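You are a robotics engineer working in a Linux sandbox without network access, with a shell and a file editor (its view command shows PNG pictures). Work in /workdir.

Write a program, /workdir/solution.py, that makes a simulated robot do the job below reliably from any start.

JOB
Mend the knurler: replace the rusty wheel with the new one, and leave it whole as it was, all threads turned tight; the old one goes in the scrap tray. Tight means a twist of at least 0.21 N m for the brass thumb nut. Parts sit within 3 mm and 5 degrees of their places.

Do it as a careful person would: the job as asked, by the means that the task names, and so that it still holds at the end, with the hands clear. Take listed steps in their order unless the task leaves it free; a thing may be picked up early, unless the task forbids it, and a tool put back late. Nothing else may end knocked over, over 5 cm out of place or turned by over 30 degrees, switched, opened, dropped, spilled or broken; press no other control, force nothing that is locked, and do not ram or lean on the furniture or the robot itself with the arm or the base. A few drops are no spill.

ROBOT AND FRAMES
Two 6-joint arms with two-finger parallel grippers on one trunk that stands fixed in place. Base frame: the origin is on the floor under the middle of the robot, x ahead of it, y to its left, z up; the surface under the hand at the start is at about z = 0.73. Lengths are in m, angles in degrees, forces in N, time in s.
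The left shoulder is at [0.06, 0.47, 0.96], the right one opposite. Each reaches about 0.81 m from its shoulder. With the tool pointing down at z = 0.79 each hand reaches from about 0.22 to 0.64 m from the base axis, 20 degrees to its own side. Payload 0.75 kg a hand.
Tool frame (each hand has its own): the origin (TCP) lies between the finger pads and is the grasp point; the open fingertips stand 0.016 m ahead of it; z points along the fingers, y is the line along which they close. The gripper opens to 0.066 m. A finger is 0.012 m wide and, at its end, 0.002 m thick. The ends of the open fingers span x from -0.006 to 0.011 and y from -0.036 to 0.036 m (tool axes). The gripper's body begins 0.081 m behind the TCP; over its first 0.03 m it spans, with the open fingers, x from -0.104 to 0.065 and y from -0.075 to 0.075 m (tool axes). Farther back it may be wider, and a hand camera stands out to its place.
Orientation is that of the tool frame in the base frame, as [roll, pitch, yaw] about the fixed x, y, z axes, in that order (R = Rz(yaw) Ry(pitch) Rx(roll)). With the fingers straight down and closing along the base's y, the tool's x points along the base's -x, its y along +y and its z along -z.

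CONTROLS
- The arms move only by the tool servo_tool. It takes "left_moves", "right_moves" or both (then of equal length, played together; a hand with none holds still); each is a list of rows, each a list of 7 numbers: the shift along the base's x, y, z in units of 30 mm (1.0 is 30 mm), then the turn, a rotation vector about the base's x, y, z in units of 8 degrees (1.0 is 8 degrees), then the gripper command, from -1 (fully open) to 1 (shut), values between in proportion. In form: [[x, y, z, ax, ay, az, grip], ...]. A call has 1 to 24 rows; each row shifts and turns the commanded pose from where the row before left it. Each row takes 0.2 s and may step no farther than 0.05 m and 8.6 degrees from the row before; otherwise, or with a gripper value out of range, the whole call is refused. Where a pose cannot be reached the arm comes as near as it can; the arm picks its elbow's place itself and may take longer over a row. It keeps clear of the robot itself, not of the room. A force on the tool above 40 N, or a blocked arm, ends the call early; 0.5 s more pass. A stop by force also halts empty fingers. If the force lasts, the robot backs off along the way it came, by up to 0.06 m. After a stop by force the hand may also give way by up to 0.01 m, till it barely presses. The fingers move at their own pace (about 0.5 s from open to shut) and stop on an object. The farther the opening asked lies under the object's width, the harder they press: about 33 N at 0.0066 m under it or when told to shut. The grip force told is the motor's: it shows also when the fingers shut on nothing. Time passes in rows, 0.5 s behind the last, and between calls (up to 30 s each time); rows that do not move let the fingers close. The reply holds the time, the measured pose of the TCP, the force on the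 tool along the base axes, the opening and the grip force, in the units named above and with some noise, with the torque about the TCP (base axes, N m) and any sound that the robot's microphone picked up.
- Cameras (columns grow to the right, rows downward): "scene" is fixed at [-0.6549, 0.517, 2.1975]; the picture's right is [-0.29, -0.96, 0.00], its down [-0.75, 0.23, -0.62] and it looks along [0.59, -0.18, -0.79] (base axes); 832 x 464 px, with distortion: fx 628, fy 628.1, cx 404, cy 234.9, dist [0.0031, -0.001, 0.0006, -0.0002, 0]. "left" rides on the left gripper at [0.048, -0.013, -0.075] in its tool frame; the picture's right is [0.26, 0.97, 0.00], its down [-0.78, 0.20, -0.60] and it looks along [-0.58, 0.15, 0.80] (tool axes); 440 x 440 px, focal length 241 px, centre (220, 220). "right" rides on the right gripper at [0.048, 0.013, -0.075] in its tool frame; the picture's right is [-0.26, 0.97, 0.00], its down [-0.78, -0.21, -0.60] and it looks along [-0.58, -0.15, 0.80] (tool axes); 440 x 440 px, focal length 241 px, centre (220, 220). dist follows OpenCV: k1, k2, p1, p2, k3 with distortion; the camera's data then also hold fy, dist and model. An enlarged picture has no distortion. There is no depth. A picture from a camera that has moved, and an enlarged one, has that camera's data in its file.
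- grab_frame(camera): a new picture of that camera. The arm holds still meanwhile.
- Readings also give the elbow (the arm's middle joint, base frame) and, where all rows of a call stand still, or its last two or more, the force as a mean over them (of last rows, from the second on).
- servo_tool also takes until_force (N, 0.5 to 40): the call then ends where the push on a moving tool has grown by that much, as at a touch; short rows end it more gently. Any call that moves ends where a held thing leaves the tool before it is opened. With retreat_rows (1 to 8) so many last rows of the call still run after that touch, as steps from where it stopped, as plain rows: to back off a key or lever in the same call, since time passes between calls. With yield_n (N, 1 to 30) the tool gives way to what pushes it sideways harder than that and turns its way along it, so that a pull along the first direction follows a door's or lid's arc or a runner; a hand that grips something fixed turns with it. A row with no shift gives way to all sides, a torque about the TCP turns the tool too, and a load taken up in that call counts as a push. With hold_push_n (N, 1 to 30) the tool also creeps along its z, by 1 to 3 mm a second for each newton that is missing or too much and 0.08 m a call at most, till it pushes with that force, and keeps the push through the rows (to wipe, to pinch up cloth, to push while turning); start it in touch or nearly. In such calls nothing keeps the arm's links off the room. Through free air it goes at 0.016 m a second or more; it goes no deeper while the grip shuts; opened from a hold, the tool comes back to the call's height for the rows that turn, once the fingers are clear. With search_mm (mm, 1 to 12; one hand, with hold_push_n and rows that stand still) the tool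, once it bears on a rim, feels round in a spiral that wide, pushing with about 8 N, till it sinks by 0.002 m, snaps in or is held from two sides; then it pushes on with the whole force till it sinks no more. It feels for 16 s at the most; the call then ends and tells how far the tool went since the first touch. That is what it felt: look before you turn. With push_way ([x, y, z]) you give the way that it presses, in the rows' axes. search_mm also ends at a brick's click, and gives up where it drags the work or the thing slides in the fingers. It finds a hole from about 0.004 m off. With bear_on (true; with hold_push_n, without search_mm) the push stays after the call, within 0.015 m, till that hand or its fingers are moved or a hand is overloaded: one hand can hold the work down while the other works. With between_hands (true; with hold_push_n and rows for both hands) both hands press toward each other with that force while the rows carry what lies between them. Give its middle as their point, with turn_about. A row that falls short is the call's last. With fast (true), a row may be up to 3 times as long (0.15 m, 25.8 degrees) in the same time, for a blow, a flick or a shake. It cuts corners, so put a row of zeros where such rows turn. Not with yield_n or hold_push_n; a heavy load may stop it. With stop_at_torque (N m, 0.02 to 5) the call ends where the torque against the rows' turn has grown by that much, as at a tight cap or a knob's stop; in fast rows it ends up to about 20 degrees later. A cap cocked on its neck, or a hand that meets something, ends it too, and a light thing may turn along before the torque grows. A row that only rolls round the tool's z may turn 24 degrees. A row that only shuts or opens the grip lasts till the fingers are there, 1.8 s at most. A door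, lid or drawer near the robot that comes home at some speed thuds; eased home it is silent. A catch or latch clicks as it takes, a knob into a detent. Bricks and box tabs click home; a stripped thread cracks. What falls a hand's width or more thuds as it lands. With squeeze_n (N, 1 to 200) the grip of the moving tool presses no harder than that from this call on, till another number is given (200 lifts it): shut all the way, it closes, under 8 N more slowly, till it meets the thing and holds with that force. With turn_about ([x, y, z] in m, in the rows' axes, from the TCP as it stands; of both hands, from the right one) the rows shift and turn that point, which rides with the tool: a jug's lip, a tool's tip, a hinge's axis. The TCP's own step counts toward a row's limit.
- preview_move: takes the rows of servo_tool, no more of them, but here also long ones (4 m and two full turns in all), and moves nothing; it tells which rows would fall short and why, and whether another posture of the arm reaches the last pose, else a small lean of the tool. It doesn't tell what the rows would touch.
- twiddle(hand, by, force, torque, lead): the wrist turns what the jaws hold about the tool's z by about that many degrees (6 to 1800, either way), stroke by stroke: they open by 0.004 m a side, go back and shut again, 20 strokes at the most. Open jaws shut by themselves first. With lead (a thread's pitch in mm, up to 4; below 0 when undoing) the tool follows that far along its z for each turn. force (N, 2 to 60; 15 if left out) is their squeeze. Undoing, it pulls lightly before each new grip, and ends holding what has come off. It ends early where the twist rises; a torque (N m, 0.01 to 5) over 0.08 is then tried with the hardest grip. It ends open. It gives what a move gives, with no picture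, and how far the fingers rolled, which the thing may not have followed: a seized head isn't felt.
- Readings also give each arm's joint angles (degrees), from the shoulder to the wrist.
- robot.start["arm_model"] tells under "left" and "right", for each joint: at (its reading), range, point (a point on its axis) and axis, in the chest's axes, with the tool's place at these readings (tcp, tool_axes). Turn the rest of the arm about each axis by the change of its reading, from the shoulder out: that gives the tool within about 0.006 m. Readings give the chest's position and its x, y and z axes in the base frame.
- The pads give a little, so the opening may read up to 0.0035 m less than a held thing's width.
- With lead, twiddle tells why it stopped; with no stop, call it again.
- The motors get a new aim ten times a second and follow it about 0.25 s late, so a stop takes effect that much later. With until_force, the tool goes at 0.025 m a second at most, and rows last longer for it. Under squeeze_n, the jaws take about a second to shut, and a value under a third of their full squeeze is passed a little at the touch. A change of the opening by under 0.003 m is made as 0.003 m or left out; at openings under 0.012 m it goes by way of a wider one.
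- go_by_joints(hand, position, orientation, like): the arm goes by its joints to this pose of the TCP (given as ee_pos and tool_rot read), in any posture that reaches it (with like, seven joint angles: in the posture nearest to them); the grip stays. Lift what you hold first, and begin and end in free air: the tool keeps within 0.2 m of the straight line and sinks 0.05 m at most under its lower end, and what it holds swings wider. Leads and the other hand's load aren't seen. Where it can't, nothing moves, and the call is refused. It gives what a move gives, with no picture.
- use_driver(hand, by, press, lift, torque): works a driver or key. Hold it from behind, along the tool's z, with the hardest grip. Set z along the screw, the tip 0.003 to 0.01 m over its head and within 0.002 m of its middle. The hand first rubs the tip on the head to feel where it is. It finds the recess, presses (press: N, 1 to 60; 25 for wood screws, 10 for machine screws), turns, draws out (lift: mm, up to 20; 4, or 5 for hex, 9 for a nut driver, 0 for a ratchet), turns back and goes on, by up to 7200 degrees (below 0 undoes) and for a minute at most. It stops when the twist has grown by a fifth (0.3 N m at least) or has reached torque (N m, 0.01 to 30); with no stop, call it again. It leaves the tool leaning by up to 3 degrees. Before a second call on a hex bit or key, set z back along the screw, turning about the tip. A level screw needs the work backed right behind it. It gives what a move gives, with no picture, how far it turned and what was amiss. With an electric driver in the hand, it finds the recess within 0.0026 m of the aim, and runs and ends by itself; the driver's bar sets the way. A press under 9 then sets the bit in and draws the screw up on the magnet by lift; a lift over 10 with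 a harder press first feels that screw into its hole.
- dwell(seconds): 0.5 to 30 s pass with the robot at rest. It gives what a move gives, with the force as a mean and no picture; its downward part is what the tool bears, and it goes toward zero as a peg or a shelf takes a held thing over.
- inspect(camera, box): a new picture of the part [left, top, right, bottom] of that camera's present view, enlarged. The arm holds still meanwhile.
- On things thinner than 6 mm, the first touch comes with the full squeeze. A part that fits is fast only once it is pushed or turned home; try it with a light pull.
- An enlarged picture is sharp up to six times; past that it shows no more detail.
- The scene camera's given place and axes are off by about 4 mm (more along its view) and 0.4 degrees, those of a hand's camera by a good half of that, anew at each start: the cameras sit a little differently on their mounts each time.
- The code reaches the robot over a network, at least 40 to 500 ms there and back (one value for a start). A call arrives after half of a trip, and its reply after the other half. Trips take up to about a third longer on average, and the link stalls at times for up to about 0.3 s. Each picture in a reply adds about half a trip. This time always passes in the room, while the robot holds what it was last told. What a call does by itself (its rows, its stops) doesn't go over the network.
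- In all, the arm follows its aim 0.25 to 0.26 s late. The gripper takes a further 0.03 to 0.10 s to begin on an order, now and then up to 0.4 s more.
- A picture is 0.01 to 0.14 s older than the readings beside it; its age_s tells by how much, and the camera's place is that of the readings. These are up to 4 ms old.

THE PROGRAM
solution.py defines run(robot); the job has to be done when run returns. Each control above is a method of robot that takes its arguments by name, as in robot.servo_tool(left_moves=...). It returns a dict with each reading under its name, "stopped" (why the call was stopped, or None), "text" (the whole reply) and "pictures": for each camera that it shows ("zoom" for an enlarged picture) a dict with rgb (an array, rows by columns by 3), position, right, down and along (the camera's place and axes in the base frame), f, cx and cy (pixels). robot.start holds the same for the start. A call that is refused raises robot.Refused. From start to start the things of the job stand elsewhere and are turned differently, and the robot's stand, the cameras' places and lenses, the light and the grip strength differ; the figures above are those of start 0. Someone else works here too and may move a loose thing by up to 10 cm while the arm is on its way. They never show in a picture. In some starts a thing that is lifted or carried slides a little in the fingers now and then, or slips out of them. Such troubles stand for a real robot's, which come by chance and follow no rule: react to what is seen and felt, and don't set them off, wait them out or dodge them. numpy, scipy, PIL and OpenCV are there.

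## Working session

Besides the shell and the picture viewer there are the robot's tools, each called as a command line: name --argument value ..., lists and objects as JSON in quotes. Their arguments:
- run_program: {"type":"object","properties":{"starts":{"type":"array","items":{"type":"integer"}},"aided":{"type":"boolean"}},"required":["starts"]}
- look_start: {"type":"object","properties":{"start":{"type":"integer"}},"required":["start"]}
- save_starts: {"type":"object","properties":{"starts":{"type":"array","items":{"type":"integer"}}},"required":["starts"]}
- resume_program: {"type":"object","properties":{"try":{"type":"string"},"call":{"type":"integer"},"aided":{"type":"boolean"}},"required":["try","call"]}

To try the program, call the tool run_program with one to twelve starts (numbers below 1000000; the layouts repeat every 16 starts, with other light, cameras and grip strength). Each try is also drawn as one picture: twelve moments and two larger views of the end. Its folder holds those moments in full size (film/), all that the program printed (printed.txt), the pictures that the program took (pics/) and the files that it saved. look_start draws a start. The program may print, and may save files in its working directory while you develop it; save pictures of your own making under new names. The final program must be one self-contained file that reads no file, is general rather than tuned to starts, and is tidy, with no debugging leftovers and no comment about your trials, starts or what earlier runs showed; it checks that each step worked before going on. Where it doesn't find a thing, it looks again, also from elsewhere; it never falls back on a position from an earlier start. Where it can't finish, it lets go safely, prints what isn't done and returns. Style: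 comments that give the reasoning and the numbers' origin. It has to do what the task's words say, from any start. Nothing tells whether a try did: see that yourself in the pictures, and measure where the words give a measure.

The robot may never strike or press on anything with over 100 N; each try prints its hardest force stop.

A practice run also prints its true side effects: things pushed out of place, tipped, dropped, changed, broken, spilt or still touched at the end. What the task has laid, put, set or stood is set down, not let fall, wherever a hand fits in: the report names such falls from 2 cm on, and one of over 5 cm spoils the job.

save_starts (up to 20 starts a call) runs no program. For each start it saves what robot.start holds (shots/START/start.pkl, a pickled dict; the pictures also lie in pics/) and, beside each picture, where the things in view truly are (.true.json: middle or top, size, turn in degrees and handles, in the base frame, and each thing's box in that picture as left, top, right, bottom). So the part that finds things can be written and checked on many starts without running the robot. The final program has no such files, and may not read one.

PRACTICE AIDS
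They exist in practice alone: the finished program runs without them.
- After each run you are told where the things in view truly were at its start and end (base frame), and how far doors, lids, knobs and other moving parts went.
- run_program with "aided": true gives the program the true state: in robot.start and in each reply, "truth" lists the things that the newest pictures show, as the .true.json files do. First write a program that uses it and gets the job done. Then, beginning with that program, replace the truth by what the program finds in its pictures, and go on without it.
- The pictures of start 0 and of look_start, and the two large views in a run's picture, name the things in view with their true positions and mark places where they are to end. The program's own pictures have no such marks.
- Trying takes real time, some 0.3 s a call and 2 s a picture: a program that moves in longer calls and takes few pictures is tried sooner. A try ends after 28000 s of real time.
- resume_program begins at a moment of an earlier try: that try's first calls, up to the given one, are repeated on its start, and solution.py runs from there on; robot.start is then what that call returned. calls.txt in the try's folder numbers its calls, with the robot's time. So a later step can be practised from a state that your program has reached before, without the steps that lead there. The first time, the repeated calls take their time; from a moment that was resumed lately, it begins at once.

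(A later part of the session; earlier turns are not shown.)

run_program --starts '[336,337,338,339,341,343,344,346,349,350]'

```text
start 336: the program ran to its end; ended at 829 s after 456 calls; force stops 0; side effects: none; picture: runs/042_start336/film.png
truly, at the start (base frame, m): new wheel middle [0.239, 0.137, 0.741], turned -37.0 degrees; yellow bridge middle [0.277, 0.256, 0.786], turned -45.0 degrees; brass thumb nut middle [0.236, 0.297, 0.799], turned -45.0 degrees; brass thumb nut middle [0.318, 0.215, 0.799], turned -45.0 degrees; rusty wheel middle [0.277, 0.256, 0.769], turned -45.0 degrees; scrap tray top [0.386, 0.087, 0.734], turned 129.0 degrees; scrap tray middle [0.386, 0.087, 0.745], turned -51.0 degrees; leaflet middle [0.439, 0.491, 0.863], turned -55.0 degrees; red plug middle [0.639, -0.009, 0.737], turned -135.0 degrees; blue plug middle [0.636, -0.063, 0.737], turned -135.0 degrees; black plug middle [0.692, -0.006, 0.737], turned -135.0 degrees; yellow plug middle [0.695, 0.047, 0.737], turned -135.0 degrees; sample box right lid wing middle [0.118, 0.669, 0.731], turned to 0.0 degrees (shut 90.0, open 0.0)
truly, at the end (base frame, m): new wheel middle [0.277, 0.256, 0.769], turned -87.0 degrees; yellow bridge middle [0.277, 0.256, 0.786], turned -45.0 degrees; brass thumb nut middle [0.236, 0.297, 0.799], turned -57.0 degrees; brass thumb nut middle [0.318, 0.215, 0.799], turned -5.0 degrees; rusty wheel middle [0.386, 0.089, 0.745], turned -111.0 degrees; scrap tray top [0.386, 0.09, 0.734], turned 129.0 degrees; leaflet middle [0.439, 0.491, 0.863], turned -55.0 degrees; scrap tray middle [0.386, 0.09, 0.745], turned -51.0 degrees; sample box right lid wing middle [0.118, 0.669, 0.731], turned to 0.0 degrees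 (shut 90.0, open 0.0)
truly, parts that move: sample box right lid wing turns from 90 (shut) to 0 (open) degrees: 0 at the start, 0 to 0 on the way, 0 at the end; sample box back wall turns from 90 (shut) to 0 (open) degrees: -0 at the start, -0 to -0 on the way, -0 at the end; sample box lid turns from 90 (shut) to 0 (open) degrees: 0 at the start, 0 to 0 on the way, 0 at the end; sample box lid flap turns from 90 (shut) to 0 (open) degrees: 0 at the start, 0 to 0 on the way, 0 at the end

start 337: the program ran to its end; ended at 709 s after 372 calls; force stops 0; side effects: none; picture: runs/042_start337/film.png
truly, at the start (base frame, m): new wheel middle [0.286, 0.094, 0.741], turned -63.0 degrees; yellow bridge middle [0.377, 0.035, 0.786], turned -90.0 degrees; brass thumb nut middle [0.377, 0.093, 0.799], turned -90.0 degrees; brass thumb nut middle [0.377, -0.023, 0.799], turned -90.0 degrees; rusty wheel middle [0.377, 0.035, 0.769], turned -90.0 degrees; scrap tray top [0.359, -0.128, 0.734], turned 77.0 degrees; scrap tray middle [0.359, -0.128, 0.745], turned -103.0 degrees; stirrers middle [0.262, 0.34, 0.738], turned -6.0 degrees; black lids middle [0.387, 0.34, 0.738], turned -90.0 degrees; sample box right front ear middle [0.256, 0.43, 0.731], turned to -0.0 degrees (shut 90.0, open 0.0); sample box right side middle [0.358, 0.43, 0.731], turned to 0.0 degrees (shut 90.0, open 0.0); red plug middle [0.445, -0.408, 0.737], turned 180.0 degrees; leaflet middle [0.672, 0.069, 0.863], turned -71.0 degrees; blue plug middle [0.405, -0.444, 0.737], turned 180.0 degrees; sample box right back ear middle [0.458, 0.43, 0.731], turned to 0.0 degrees (shut 90.0, open 0.0)
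truly, at the end (base frame, m): new wheel middle [0.377, 0.035, 0.769], turned -91.0 degrees; yellow bridge middle [0.377, 0.035, 0.786], turned -90.0 degrees; brass thumb nut middle [0.377, 0.093, 0.799], turned 45.0 degrees; brass thumb nut middle [0.377, -0.023, 0.799], turned -50.0 degrees; rusty wheel middle [0.362, -0.125, 0.745], turned -89.0 degrees; scrap tray top [0.359, -0.128, 0.734], turned 77.0 degrees; stirrers middle [0.262, 0.34, 0.738], turned -6.0 degrees; sample box right front ear middle [0.256, 0.43, 0.731], turned to -0.0 degrees (shut 90.0, open 0.0); sample box right side middle [0.358, 0.43, 0.731], turned to 0.0 degrees (shut 90.0, open 0.0); black lids middle [0.387, 0.34, 0.738], turned -90.0 degrees; blue plug middle [0.405, -0.444, 0.737], turned 180.0 degrees; sample box front wall middle [0.258, 0.55, 0.731], turned to -0.0 degrees (shut 90.0, open 0.0); sample box wall top middle [0.231, 0.55, 0.731], turned to -0.0 degrees (shut 90.0, open 0.0); sample box inner wall middle [0.205, 0.55, 0.731], turned to 0.0 degrees (shut 90.0, open 0.0); red plug middle [0.445, -0.408, 0.737], turned 180.0 degrees; sample box middle [0.358, 0.55, 0.731], turned -90.0 degrees
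truly, parts that move: sample box right front ear turns from 90 (shut) to 0 (open) degrees: -0 at the start, -0 to -0 on the way, -0 at the end; sample box right side turns from 90 (shut) to 0 (open) degrees: 0 at the start, 0 to 0 on the way, 0 at the end; sample box right back ear turns from 90 (shut) to 0 (open) degrees: 0 at the start, 0 to 0 on the way, 0 at the end; sample box front wall turns from 90 (shut) to 0 (open) degrees: -0 at the start, -0 to -0 on the way, -0 at the end; sample box wall top turns from 90 (shut) to 0 (open) degrees: -0 at the start, -0 to -0 on the way, -0 at the end; sample box inner wall turns from 90 (shut) to 0 (open) degrees: 0 at the start, 0 to 0 on the way, 0 at the end; sample box right lid wing turns from 90 (shut) to 0 (open) degrees: 0 at the start, 0 to 0 on the way, 0 at the end; sample box back wall turns from 90 (shut) to 0 (open) degrees: -0 at the start, -0 to -0 on the way, -0 at the end

start 338: the program ran to its end; ended at 342 s after 220 calls; force stops 0; side effects: none; picture: runs/042_start338/film.png
truly, at the start (base frame, m): new wheel middle [0.418, 0.199, 0.741], turned 180.0 degrees; yellow bridge middle [0.427, 0.035, 0.786], turned -90.0 degrees; brass thumb nut middle [0.427, 0.093, 0.799], turned -90.0 degrees; brass thumb nut middle [0.427, -0.023, 0.799], turned -90.0 degrees; rusty wheel middle [0.427, 0.035, 0.769], turned -90.0 degrees; scrap tray top [0.348, -0.128, 0.734], turned -168.0 degrees; scrap tray middle [0.348, -0.128, 0.745], turned 12.0 degrees; stirrers middle [0.312, 0.34, 0.738], turned -6.0 degrees; black lids middle [0.437, 0.34, 0.738], turned -90.0 degrees; leaflet middle [0.698, -0.007, 0.863], turned -94.0 degrees; sample box right front ear middle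 [0.306, 0.43, 0.731], turned to -0.0 degrees (shut 90.0, open 0.0); red plug middle [0.495, -0.408, 0.737], turned 180.0 degrees; sample box right side middle [0.408, 0.43, 0.731], turned to 0.0 degrees (shut 90.0, open 0.0); blue plug middle [0.455, -0.444, 0.737], turned 180.0 degrees
truly, at the end (base frame, m): bronze bush middle [0.427, 0.035, 0.751], turned -90.0 degrees; new wheel middle [0.418, 0.199, 0.741], turned 180.0 degrees; yellow bridge middle [0.329, 0.065, 0.735], turned -88.0 degrees; brass thumb nut middle [0.337, 0.186, 0.738], turned -129.0 degrees; brass thumb nut middle [0.467, -0.151, 0.738], turned -132.0 degrees; rusty wheel middle [0.263, -0.017, 0.741], turned -59.0 degrees; scrap tray top [0.349, -0.127, 0.734], turned -169.0 degrees; stirrers middle [0.312, 0.34, 0.738], turned -6.0 degrees; sample box right front ear middle [0.306, 0.43, 0.731], turned to -0.0 degrees (shut 90.0, open 0.0); sample box right side middle [0.408, 0.43, 0.731], turned to 0.0 degrees (shut 90.0, open 0.0); sample box inner wall middle [0.255, 0.55, 0.731], turned to 0.0 degrees (shut 90.0, open 0.0); sample box wall top middle [0.281, 0.55, 0.731], turned to -0.0 degrees (shut 90.0, open 0.0); sample box front wall middle [0.308, 0.55, 0.731], turned to -0.0 degrees (shut 90.0, open 0.0); black lids middle [0.437, 0.34, 0.738], turned -90.0 degrees; blue plug middle [0.455, -0.444, 0.737], turned 180.0 degrees; sample box middle [0.408, 0.55, 0.731], turned -90.0 degrees
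truly, parts that move: sample box right front ear turns from 90 (shut) to 0 (open) degrees: -0 at the start, -0 to -0 on the way, -0 at the end; sample box right side turns from 90 (shut) to 0 (open) degrees: 0 at the start, 0 to 0 on the way, 0 at the end; sample box inner wall turns from 90 (shut) to 0 (open) degrees: 0 at the start, 0 to 0 on the way, 0 at the end; sample box wall top turns from 90 (shut) to 0 (open) degrees: -0 at the start, -0 to -0 on the way, -0 at the end; sample box front wall turns from 90 (shut) to 0 (open) degrees: -0 at the start, -0 to -0 on the way, -0 at the end; sample box back wall turns from 90 (shut) to 0 (open) degrees: -0 at the start, -0 to -0 on the way, -0 at the end; sample box right back ear turns from 90 (shut) to 0 (open) degrees: 0 at the start, 0 to 0 on the way, 0 at the end; sample box right lid wing turns from 90 (shut) to 0 (open) degrees: 0 at the start, 0 to 0 on the way, 0 at the end
Stopped: too much went wrong with the rusty wheel. Not done: lay the rusty wheel in the tray, put in the new wheel, put back the bridge, screw on the first thumb nut, screw on the second thumb nut.

start 339: the program ran to its end; ended at 696 s after 345 calls; force stops 0; side effects: none; picture: runs/042_start339/film.png
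truly, at the start (base frame, m): new wheel middle [0.357, 0.152, 0.741], turned -170.0 degrees; yellow bridge middle [0.377, -0.065, 0.786], turned -90.0 degrees; brass thumb nut middle [0.377, -0.007, 0.799], turned -90.0 degrees; brass thumb nut middle [0.377, -0.123, 0.799], turned -90.0 degrees; rusty wheel middle [0.377, -0.065, 0.769], turned -90.0 degrees; scrap tray top [0.378, -0.241, 0.734], turned 76.0 degrees; black lids middle [0.387, 0.24, 0.738], turned -90.0 degrees; stirrers middle [0.262, 0.24, 0.738], turned -6.0 degrees; scrap tray middle [0.378, -0.241, 0.745], turned -104.0 degrees; sample box right side middle [0.358, 0.33, 0.731], turned to 0.0 degrees (shut 90.0, open 0.0); leaflet middle [0.628, -0.066, 0.863], turned -87.0 degrees; sample box right front ear middle [0.256, 0.33, 0.731], turned to -0.0 degrees (shut 90.0, open 0.0); sample box right back ear middle [0.458, 0.33, 0.731], turned to 0.0 degrees (shut 90.0, open 0.0); sample box right lid wing middle [0.557, 0.34, 0.731], turned to 0.0 degrees (shut 90.0, open 0.0); sample box middle [0.358, 0.45, 0.731], turned -90.0 degrees; sample box front wall middle [0.258, 0.45, 0.731], turned to -0.0 degrees (shut 90.0, open 0.0)
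truly, at the end (base frame, m): new wheel middle [0.377, -0.065, 0.769], turned 170.0 degrees; yellow bridge middle [0.377, -0.064, 0.786], turned -90.0 degrees; brass thumb nut middle [0.377, -0.007, 0.799], turned 18.0 degrees; brass thumb nut middle [0.377, -0.123, 0.799], turned -50.0 degrees; rusty wheel middle [0.38, -0.235, 0.745], turned -60.0 degrees; scrap tray top [0.378, -0.241, 0.734], turned 76.0 degrees; sample box front wall middle [0.258, 0.45, 0.731], turned to -0.0 degrees (shut 90.0, open 0.0); sample box wall top middle [0.231, 0.45, 0.731], turned to -0.0 degrees (shut 90.0, open 0.0); sample box right front ear middle [0.256, 0.33, 0.731], turned to -0.0 degrees (shut 90.0, open 0.0); sample box inner wall middle [0.205, 0.45, 0.731], turned to 0.0 degrees (shut 90.0, open 0.0); sample box middle [0.358, 0.45, 0.731], turned -90.0 degrees; sample box right side middle [0.358, 0.33, 0.731], turned to 0.0 degrees (shut 90.0, open 0.0); stirrers middle [0.262, 0.24, 0.738], turned -6.0 degrees; sample box left front ear middle [0.256, 0.57, 0.731], turned to -0.0 degrees (shut 90.0, open 0.0); sample box left side middle [0.358, 0.57, 0.731], turned to 0.0 degrees (shut 90.0, open 0.0); sample box back wall middle [0.459, 0.45, 0.731], turned to -0.0 degrees (shut 90.0, open 0.0)
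truly, parts that move: sample box right side turns from 90 (shut) to 0 (open) degrees: 0 at the start, 0 to 0 on the way, 0 at the end; sample box right front ear turns from 90 (shut) to 0 (open) degrees: -0 at the start, -0 to -0 on the way, -0 at the end; sample box right back ear turns from 90 (shut) to 0 (open) degrees: 0 at the start, 0 to 0 on the way, 0 at the end; sample box right lid wing turns from 90 (shut) to 0 (open) degrees: 0 at the start, 0 to 0 on the way, 0 at the end; sample box front wall turns from 90 (shut) to 0 (open) degrees: -0 at the start, -0 to -0 on the way, -0 at the end; sample box wall top turns from 90 (shut) to 0 (open) degrees: -0 at the start, -0 to -0 on the way, -0 at the end; sample box inner wall turns from 90 (shut) to 0 (open) degrees: 0 at the start, 0 to 0 on the way, 0 at the end; sample box left side turns from 90 (shut) to 0 (open) degrees: 0 at the start, 0 to 0 on the way, 0 at the end

start 341: the program ran to its end; ended at 635 s after 392 calls; force stops 0; side effects: none; picture: runs/042_start341/film.png
truly, at the start (base frame, m): new wheel middle [0.383, 0.004, 0.741], turned -108.0 degrees; yellow bridge middle [0.419, 0.115, 0.786], turned -45.0 degrees; brass thumb nut middle [0.378, 0.156, 0.799], turned -45.0 degrees; brass thumb nut middle [0.46, 0.074, 0.799], turned -45.0 degrees; rusty wheel middle [0.419, 0.115, 0.769], turned -45.0 degrees; scrap tray top [0.546, -0.032, 0.734], turned 126.0 degrees; scrap tray middle [0.546, -0.032, 0.745], turned -54.0 degrees; black lids middle [0.21, 0.337, 0.738], turned -45.0 degrees; leaflet middle [0.628, 0.3, 0.863], turned -49.0 degrees; sample box right back ear middle [0.197, 0.451, 0.731], turned to 0.0 degrees (shut 90.0, open 0.0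); sample box right side middle [0.126, 0.381, 0.731], turned to 0.0 degrees (shut 90.0, open 0.0); sample box right lid wing middle [0.259, 0.528, 0.731], turned to 0.0 degrees (shut 90.0, open 0.0)
truly, at the end (base frame, m): new wheel middle [0.419, 0.115, 0.769], turned -98.0 degrees; yellow bridge middle [0.419, 0.114, 0.786], turned -45.0 degrees; brass thumb nut middle [0.378, 0.156, 0.799], turned -39.0 degrees; brass thumb nut middle [0.46, 0.074, 0.799], turned -63.0 degrees; rusty wheel middle [0.555, -0.026, 0.745], turned -107.0 degrees; scrap tray top [0.546, -0.032, 0.734], turned 126.0 degrees; sample box lid middle [0.179, 0.604, 0.731], turned to 0.0 degrees (shut 90.0, open 0.0); sample box lid flap middle [0.243, 0.668, 0.731], turned to 0.0 degrees (shut 90.0, open 0.0); leaflet middle [0.628, 0.3, 0.863], turned -49.0 degrees; leaflet middle [0.342, 0.766, 0.863], turned -45.0 degrees
truly, parts that move: sample box right back ear turns from 90 (shut) to 0 (open) degrees: 0 at the start, 0 to 0 on the way, 0 at the end; sample box right side turns from 90 (shut) to 0 (open) degrees: 0 at the start, 0 to 0 on the way, 0 at the end; sample box right lid wing turns from 90 (shut) to 0 (open) degrees: 0 at the start, 0 to 0 on the way, 0 at the end; sample box back wall turns from 90 (shut) to 0 (open) degrees: -0 at the start, -0 to -0 on the way, -0 at the end; sample box lid turns from 90 (shut) to 0 (open) degrees: 0 at the start, 0 to 0 on the way, 0 at the end; sample box lid flap turns from 90 (shut) to 0 (open) degrees: 0 at the start, 0 to 0 on the way, 0 at the end

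start 343: the program ran to its end; ended at 574 s after 298 calls; force stops 0; side effects: none; picture: runs/042_start343/film.png
truly, at the start (base frame, m): new wheel middle [0.324, -0.062, 0.741], turned 52.0 degrees; yellow bridge middle [0.477, -0.115, 0.786], turned -90.0 degrees; brass thumb nut middle [0.477, -0.057, 0.799], turned -90.0 degrees; brass thumb nut middle [0.477, -0.173, 0.799], turned -90.0 degrees; rusty wheel middle [0.477, -0.115, 0.769], turned -90.0 degrees; scrap tray top [0.482, -0.286, 0.734], turned 91.0 degrees; scrap tray middle [0.482, -0.286, 0.745], turned -89.0 degrees; stirrers middle [0.362, 0.19, 0.738], turned -6.0 degrees; black lids middle [0.487, 0.19, 0.738], turned -90.0 degrees; sample box right front ear middle [0.356, 0.28, 0.731], turned to -0.0 degrees (shut 90.0, open 0.0); sample box right side middle [0.458, 0.28, 0.731], turned to 0.0 degrees (shut 90.0, open 0.0); red plug middle [0.545, -0.558, 0.737], turned 180.0 degrees; blue plug middle [0.505, -0.594, 0.737], turned 180.0 degrees; leaflet middle [0.706, -0.048, 0.863], turned -90.0 degrees
truly, at the end (base frame, m): new wheel middle [0.477, -0.115, 0.769], turned 40.0 degrees; yellow bridge middle [0.477, -0.115, 0.786], turned -90.0 degrees; brass thumb nut middle [0.477, -0.057, 0.799], turned -62.0 degrees; brass thumb nut middle [0.477, -0.173, 0.799], turned -42.0 degrees; rusty wheel middle [0.484, -0.282, 0.745], turned -60.0 degrees; scrap tray top [0.483, -0.286, 0.734], turned 91.0 degrees; sample box inner wall middle [0.305, 0.4, 0.731], turned to 0.0 degrees (shut 90.0, open 0.0); sample box wall top middle [0.331, 0.4, 0.731], turned to -0.0 degrees (shut 90.0, open 0.0); sample box front wall middle [0.358, 0.4, 0.731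], turned to -0.0 degrees (shut 90.0, open 0.0); sample box left front ear middle [0.356, 0.52, 0.731], turned to -0.0 degrees (shut 90.0, open 0.0); sample box right front ear middle [0.356, 0.28, 0.731], turned to -0.0 degrees (shut 90.0, open 0.0); sample box middle [0.458, 0.4, 0.731], turned -90.0 degrees; white lids middle [0.367, 0.61, 0.738], turned -90.0 degrees; sample box left side middle [0.458, 0.52, 0.731], turned to 0.0 degrees (shut 90.0, open 0.0); sample box right side middle [0.458, 0.28, 0.731], turned to 0.0 degrees (shut 90.0, open 0.0); stirrers middle [0.362, 0.19, 0.738], turned -6.0 degrees
truly, parts that move: sample box right front ear turns from 90 (shut) to 0 (open) degrees: -0 at the start, -0 to -0 on the way, -0 at the end; sample box right side turns from 90 (shut) to 0 (open) degrees: 0 at the start, 0 to 0 on the way, 0 at the end; sample box inner wall turns from 90 (shut) to 0 (open) degrees: 0 at the start, 0 to 0 on the way, 0 at the end; sample box wall top turns from 90 (shut) to 0 (open) degrees: -0 at the start, -0 to -0 on the way, -0 at the end; sample box front wall turns from 90 (shut) to 0 (open) degrees: -0 at the start, -0 to -0 on the way, -0 at the end; sample box left front ear turns from 90 (shut) to 0 (open) degrees: -0 at the start, -0 to -0 on the way, -0 at the end; sample box left side turns from 90 (shut) to 0 (open) degrees: 0 at the start, 0 to 0 on the way, 0 at the end; sample box right back ear turns from 90 (shut) to 0 (open) degrees: 0 at the start, 0 to 0 on the way, 0 at the end

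start 344: the program ran to its end; ended at 332 s after 214 calls; force stops 0; side effects: kn nut1 on the floor; picture: runs/042_start344/film.png
truly, at the start (base frame, m): new wheel middle [0.267, 0.181, 0.741], turned -37.0 degrees; yellow bridge middle [0.377, 0.085, 0.786], turned -90.0 degrees; brass thumb nut middle [0.377, 0.143, 0.799], turned -90.0 degrees; brass thumb nut middle [0.377, 0.027, 0.799], turned -90.0 degrees; rusty wheel middle [0.377, 0.085, 0.769], turned -90.0 degrees; scrap tray top [0.32, -0.097, 0.734], turned 71.0 degrees; scrap tray middle [0.32, -0.097, 0.745], turned -109.0 degrees; black lids middle [0.387, 0.39, 0.738], turned -90.0 degrees; stirrers middle [0.262, 0.39, 0.738], turned -6.0 degrees; leaflet middle [0.618, 0.122, 0.863], turned -100.0 degrees; red plug middle [0.445, -0.358, 0.737], turned 180.0 degrees; blue plug middle [0.405, -0.394, 0.737], turned 180.0 degrees; sample box right side middle [0.358, 0.48, 0.731], turned to 0.0 degrees (shut 90.0, open 0.0); sample box right front ear middle [0.256, 0.48, 0.731], turned to -0.0 degrees (shut 90.0, open 0.0); sample box right back ear middle [0.458, 0.48, 0.731], turned to 0.0 degrees (shut 90.0, open 0.0)
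truly, at the end (base frame, m): new wheel middle [0.267, 0.181, 0.741], turned -37.0 degrees; yellow bridge middle [0.377, 0.085, 0.786], turned -90.0 degrees; brass thumb nut middle [0.339, 0.313, 0.738], turned -120.0 degrees; rusty wheel middle [0.377, 0.085, 0.769], turned -90.0 degrees; scrap tray top [0.32, -0.097, 0.734], turned 71.0 degrees; stirrers middle [0.262, 0.39, 0.738], turned -6.0 degrees; sample box right front ear middle [0.256, 0.48, 0.731], turned to -0.0 degrees (shut 90.0, open 0.0); black lids middle [0.387, 0.39, 0.738], turned -90.0 degrees; blue plug middle [0.405, -0.394, 0.737], turned 180.0 degrees; sample box right side middle [0.358, 0.48, 0.731], turned to 0.0 degrees (shut 90.0, open 0.0); red plug middle [0.445, -0.358, 0.737], turned 180.0 degrees; black plug middle [0.485, -0.394, 0.737], turned 180.0 degrees; sample box front wall middle [0.258, 0.6, 0.731], turned to -0.0 degrees (shut 90.0, open 0.0); sample box wall top middle [0.231, 0.6, 0.731], turned to -0.0 degrees (shut 90.0, open 0.0); sample box right back ear middle [0.458, 0.48, 0.731], turned to 0.0 degrees (shut 90.0, open 0.0); sample box inner wall middle [0.205, 0.6, 0.731], turned to 0.0 degrees (shut 90.0, open 0.0)
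truly, parts that move: sample box right side turns from 90 (shut) to 0 (open) degrees: 0 at the start, 0 to 0 on the way, 0 at the end; sample box right front ear turns from 90 (shut) to 0 (open) degrees: -0 at the start, -0 to -0 on the way, -0 at the end; sample box right back ear turns from 90 (shut) to 0 (open) degrees: 0 at the start, 0 to 0 on the way, 0 at the end; sample box front wall turns from 90 (shut) to 0 (open) degrees: -0 at the start, -0 to -0 on the way, -0 at the end; sample box wall top turns from 90 (shut) to 0 (open) degrees: -0 at the start, -0 to -0 on the way, -0 at the end; sample box inner wall turns from 90 (shut) to 0 (open) degrees: 0 at the start, 0 to 0 on the way, 0 at the end; sample box right lid wing turns from 90 (shut) to 0 (open) degrees: 0 at the start, 0 to 0 on the way, 0 at the end
Stopped: a thumb nut was not found. Not done: take off the second thumb nut, lift off the bridge, lay the rusty wheel in the tray, put in the new wheel, put back the bridge, screw on the first thumb nut, screw on the second thumb nut.

start 346: the program ran to its end; ended at 192 s after 173 calls; force stops 0; side effects: none; picture: runs/042_start346/film.png
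truly, at the start (base frame, m): new wheel middle [0.361, 0.036, 0.741], turned 169.0 degrees; yellow bridge middle [0.477, 0.085, 0.786], turned -90.0 degrees; brass thumb nut middle [0.477, 0.143, 0.799], turned -90.0 degrees; brass thumb nut middle [0.477, 0.027, 0.799], turned -90.0 degrees; rusty wheel middle [0.477, 0.085, 0.769], turned -90.0 degrees; scrap tray top [0.515, -0.063, 0.734], turned 107.0 degrees; scrap tray middle [0.515, -0.063, 0.745], turned -73.0 degrees; stirrers middle [0.362, 0.39, 0.738], turned -6.0 degrees; black lids middle [0.487, 0.39, 0.738], turned -90.0 degrees
truly, at the end (base frame, m): new wheel middle [0.361, 0.036, 0.741], turned 169.0 degrees; yellow bridge middle [0.477, 0.085, 0.786], turned -90.0 degrees; brass thumb nut middle [0.455, 0.189, 0.744], turned -62.0 degrees; brass thumb nut middle [0.477, 0.027, 0.799], turned -90.0 degrees; rusty wheel middle [0.477, 0.085, 0.769], turned -90.0 degrees; scrap tray top [0.515, -0.063, 0.734], turned 107.0 degrees; stirrers middle [0.362, 0.39, 0.738], turned -6.0 degrees; sample box right front ear middle [0.356, 0.48, 0.731], turned to -0.0 degrees (shut 90.0, open 0.0); sample box right side middle [0.458, 0.48, 0.731], turned to 0.0 degrees (shut 90.0, open 0.0); sample box inner wall middle [0.305, 0.6, 0.731], turned to 0.0 degrees (shut 90.0, open 0.0); black lids middle [0.487, 0.39, 0.738], turned -90.0 degrees; sample box wall top middle [0.331, 0.6, 0.731], turned to -0.0 degrees (shut 90.0, open 0.0); sample box front wall middle [0.358, 0.6, 0.731], turned to -0.0 degrees (shut 90.0, open 0.0); blue plug middle [0.505, -0.394, 0.737], turned 180.0 degrees; sample box middle [0.458, 0.6, 0.731], turned -90.0 degrees; red plug middle [0.545, -0.358, 0.737],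 turned 180.0 degrees
truly, parts that move: sample box right front ear turns from 90 (shut) to 0 (open) degrees: -0 at the start, -0 to -0 on the way, -0 at the end; sample box right side turns from 90 (shut) to 0 (open) degrees: 0 at the start, 0 to 0 on the way, 0 at the end; sample box inner wall turns from 90 (shut) to 0 (open) degrees: 0 at the start, 0 to 0 on the way, 0 at the end; sample box wall top turns from 90 (shut) to 0 (open) degrees: -0 at the start, -0 to -0 on the way, -0 at the end; sample box front wall turns from 90 (shut) to 0 (open) degrees: -0 at the start, -0 to -0 on the way, -0 at the end; sample box right back ear turns from 90 (shut) to 0 (open) degrees: 0 at the start, 0 to 0 on the way, 0 at the end; sample box right lid wing turns from 90 (shut) to 0 (open) degrees: 0 at the start, 0 to 0 on the way, 0 at the end; sample box left front ear turns from 90 (shut) to 0 (open) degrees: -0 at the start, -0 to -0 on the way, -0 at the end
Stopped: a thumb nut was not found. Not done: take off the first thumb nut, take off the second thumb nut, lift off the bridge, lay the rusty wheel in the tray, put in the new wheel, put back the bridge, screw on the first thumb nut, screw on the second thumb nut.

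start 349: the program ran to its end; ended at 705 s after 473 calls; force stops 0; side effects: kn nut1 on the floor; picture: runs/042_start349/film.png
truly, at the start (base frame, m): new wheel middle [0.452, 0.098, 0.741], turned -112.0 degrees; yellow bridge middle [0.427, -0.065, 0.786], turned -90.0 degrees; brass thumb nut middle [0.427, -0.007, 0.799], turned -90.0 degrees; brass thumb nut middle [0.427, -0.123, 0.799], turned -90.0 degrees; rusty wheel middle [0.427, -0.065, 0.769], turned -90.0 degrees; scrap tray top [0.434, -0.211, 0.734], turned -88.0 degrees; scrap tray middle [0.434, -0.211, 0.745], turned 92.0 degrees; stirrers middle [0.312, 0.24, 0.738], turned -6.0 degrees; black lids middle [0.437, 0.24, 0.738], turned -90.0 degrees; sample box right front ear middle [0.306, 0.33, 0.731], turned to -0.0 degrees (shut 90.0, open 0.0); leaflet middle [0.683, -0.046, 0.863], turned -86.0 degrees; sample box right side middle [0.408, 0.33, 0.731], turned to 0.0 degrees (shut 90.0, open 0.0); blue plug middle [0.455, -0.544, 0.737], turned 180.0 degrees
truly, at the end (base frame, m): bronze bush middle [0.427, -0.065, 0.751], turned -90.0 degrees; new wheel middle [0.427, -0.065, 0.769], turned -29.0 degrees; yellow bridge middle [0.428, -0.064, 0.786], turned -90.0 degrees; brass thumb nut middle [0.427, -0.007, 0.799], turned -115.0 degrees; brass thumb nut middle [0.337, -0.648, 0.008], turned -174.0 degrees; rusty wheel middle [0.434, -0.206, 0.745], turned -30.0 degrees; scrap tray top [0.434, -0.211, 0.734], turned -88.0 degrees; sample box wall top middle [0.281, 0.45, 0.731], turned to -0.0 degrees (shut 90.0, open 0.0); sample box inner wall middle [0.255, 0.45, 0.731], turned to 0.0 degrees (shut 90.0, open 0.0); sample box front wall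 middle [0.308, 0.45, 0.731], turned to -0.0 degrees (shut 90.0, open 0.0); sample box right front ear middle [0.306, 0.33, 0.731], turned to -0.0 degrees (shut 90.0, open 0.0); sample box middle [0.408, 0.45, 0.731], turned -90.0 degrees; sample box right side middle [0.408, 0.33, 0.731], turned to 0.0 degrees (shut 90.0, open 0.0); stirrers middle [0.312, 0.24, 0.738], turned -6.0 degrees; sample box left front ear middle [0.306, 0.57, 0.731], turned to -0.0 degrees (shut 90.0, open 0.0); sample box left side middle [0.408, 0.57, 0.731], turned to 0.0 degrees (shut 90.0, open 0.0)
truly, parts that move: sample box right front ear turns from 90 (shut) to 0 (open) degrees: -0 at the start, -0 to -0 on the way, -0 at the end; sample box right side turns from 90 (shut) to 0 (open) degrees: 0 at the start, 0 to 0 on the way, 0 at the end; sample box wall top turns from 90 (shut) to 0 (open) degrees: -0 at the start, -0 to -0 on the way, -0 at the end; sample box inner wall turns from 90 (shut) to 0 (open) degrees: 0 at the start, 0 to 0 on the way, 0 at the end; sample box front wall turns from 90 (shut) to 0 (open) degrees: -0 at the start, -0 to -0 on the way, -0 at the end; sample box left front ear turns from 90 (shut) to 0 (open) degrees: -0 at the start, -0 to -0 on the way, -0 at the end; sample box left side turns from 90 (shut) to 0 (open) degrees: 0 at the start, 0 to 0 on the way, 0 at the end; sample box right back ear turns from 90 (shut) to 0 (open) degrees: 0 at the start, 0 to 0 on the way, 0 at the end
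Stopped: a thumb nut was not found. Not done: screw on the second thumb nut.

start 350: the program ran to its end; ended at 332 s after 199 calls; force stops 0; side effects: none; picture: runs/042_start350/film.png
truly, at the start (base frame, m): new wheel middle [0.5, 0.023, 0.741], turned -63.0 degrees; yellow bridge middle [0.427, 0.035, 0.786], turned -90.0 degrees; brass thumb nut middle [0.427, 0.093, 0.799], turned -90.0 degrees; brass thumb nut middle [0.427, -0.023, 0.799], turned -90.0 degrees; rusty wheel middle [0.427, 0.035, 0.769], turned -90.0 degrees; scrap tray top [0.43, -0.135, 0.734], turned 81.0 degrees; scrap tray middle [0.43, -0.135, 0.745], turned -99.0 degrees; leaflet middle [0.657, 0.022, 0.863], turned -94.0 degrees; stirrers middle [0.312, 0.34, 0.738], turned -6.0 degrees; red plug middle [0.495, -0.408, 0.737], turned 180.0 degrees; black lids middle [0.437, 0.34, 0.738], turned -90.0 degrees; blue plug middle [0.455, -0.444, 0.737], turned 180.0 degrees; sample box right front ear middle [0.306, 0.43, 0.731], turned to -0.0 degrees (shut 90.0, open 0.0); sample box right side middle [0.408, 0.43, 0.731], turned to 0.0 degrees (shut 90.0, open 0.0); green plug middle [0.615, -0.444, 0.737], turned 180.0 degrees
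truly, at the end (base frame, m): new wheel middle [0.5, 0.023, 0.741], turned -63.0 degrees; yellow bridge middle [0.346, 0.071, 0.746], turned -89.0 degrees; brass thumb nut middle [0.398, 0.218, 0.738], turned 23.0 degrees; brass thumb nut middle [0.305, -0.199, 0.738], turned -146.0 degrees; rusty wheel middle [0.427, 0.035, 0.769], turned -90.0 degrees; scrap tray top [0.43, -0.135, 0.734], turned 81.0 degrees; stirrers middle [0.312, 0.34, 0.738], turned -6.0 degrees; sample box right front ear middle [0.306, 0.43, 0.731], turned to -0.0 degrees (shut 90.0, open 0.0); sample box right side middle [0.408, 0.43, 0.731], turned to 0.0 degrees (shut 90.0, open 0.0); sample box wall top middle [0.281, 0.55, 0.731], turned to -0.0 degrees (shut 90.0, open 0.0); sample box inner wall middle [0.255, 0.55, 0.731], turned to 0.0 degrees (shut 90.0, open 0.0); sample box front wall middle [0.308, 0.55, 0.731], turned to -0.0 degrees (shut 90.0, open 0.0); black lids middle [0.437, 0.34, 0.738], turned -90.0 degrees; blue plug middle [0.455, -0.444, 0.737], turned 180.0 degrees; sample box middle [0.408, 0.55, 0.731], turned -90.0 degrees; red plug middle [0.495, -0.408, 0.737], turned 180.0 degrees
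truly, parts that move: sample box right front ear turns from 90 (shut) to 0 (open) degrees: -0 at the start, -0 to -0 on the way, -0 at the end; sample box right side turns from 90 (shut) to 0 (open) degrees: 0 at the start, 0 to 0 on the way, 0 at the end; sample box inner wall turns from 90 (shut) to 0 (open) degrees: 0 at the start, 0 to 0 on the way, 0 at the end; sample box wall top turns from 90 (shut) to 0 (open) degrees: -0 at the start, -0 to -0 on the way, -0 at the end; sample box front wall turns from 90 (shut) to 0 (open) degrees: -0 at the start, -0 to -0 on the way, -0 at the end; sample box right back ear turns from 90 (shut) to 0 (open) degrees: 0 at the start, 0 to 0 on the way, 0 at the end; sample box left front ear turns from 90 (shut) to 0 (open) degrees: -0 at the start, -0 to -0 on the way, -0 at the end; sample box back wall turns from 90 (shut) to 0 (open) degrees: -0 at the start, -0 to -0 on the way, -0 at the end
Stopped: too much went wrong with the bridge. Not done: lift off the bridge, lay the rusty wheel in the tray, put in the new wheel, put back the bridge, screw on the first thumb nut, screw on the second thumb nut.
```

```bash
cd /workdir && ls && cat build.sh final.sh nv.sh && wc -l src/* && ls -d */ | head -50
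```

```text
build.sh
dev
drops.pkl
e1.py
e2.py
edge86.pkl
final.sh
mont.py
nv.sh
old
pics
pk.py
reach.py
replay.py
runs
shots
solution.py
src
start0
summ.py
t1.py
t10.py
t11.py
t12.py
t13.py
t14.py
t15.py
t16.py
t17.py
t18.py
t19.py
t2.py
t20.py
t21.py
t22.py
t23.py
t24.py
t25.py
t26.py
t27.py
t28.py
t29.py
t3.py
t30.py
t31.py
t32.py
t33.py
t34.py
t35.py
t36.py
t37.py
t38.py
t39.py
t4.py
t40.py
t41.py
t42.py
t43.py
t44.py
t45.py
t46.py
t47.py
t48.py
t49.py
t5.py
t50.py
t51.py
t52.py
t53.py
t54.py
t55.py
t56.py
t57.py
t58.py
t59.py
t6.py
t60.py
t61.py
t62.py
t63.py
t64.py
t65.py
t66.py
t67.py
t68.py
t7.py
t8.py
t9.py
v012.pkl
v013.pkl
#!/bin/bash
# [INJ=1] build.sh [run calls] : sources + logging, optionally resuming
cd /workdir; cat src/p[0-7]_*.py dev/logwrap.py > solution.py
[ -n "$INJ" ] && cat dev/inject.py >> solution.py
[ -n "$1" ] && sed -i "s/^_RESUME=None/_RESUME=('$1',$2)/" solution.py
python3 -c "import solution"
#!/bin/bash
# final.sh : the sources without the logging lines
cd /workdir; cat src/p[0-7]_*.py | grep -v "^ *note(" > ${1:-solution.py}; python3 -m py_compile ${1:-solution.py}
#!/bin/bash
# nv.sh run [from to] [exclude]
sed 's/  */ /g; s/ sig \[.*\]$//; s/\[ /[/g' runs/$1*/notes.txt | awk -v a=${2:-0} -v b=${3:-99999} '{n=substr($1,2)+0; if(n>=a&&n<=b)print}' | grep -v "${4:-^$}" | cut -c1-160
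    7 src/p0_doc.py
  152 src/p1_geo.py
  201 src/p2_edges.py
  230 src/p3_shapes.py
  320 src/p4_hand.py
  215 src/p5_bench.py
  149 src/p6_plan.py
  544 src/p7_job.py
 1818 total
dev/
old/
pics/
runs/
shots/
src/
start0/
```

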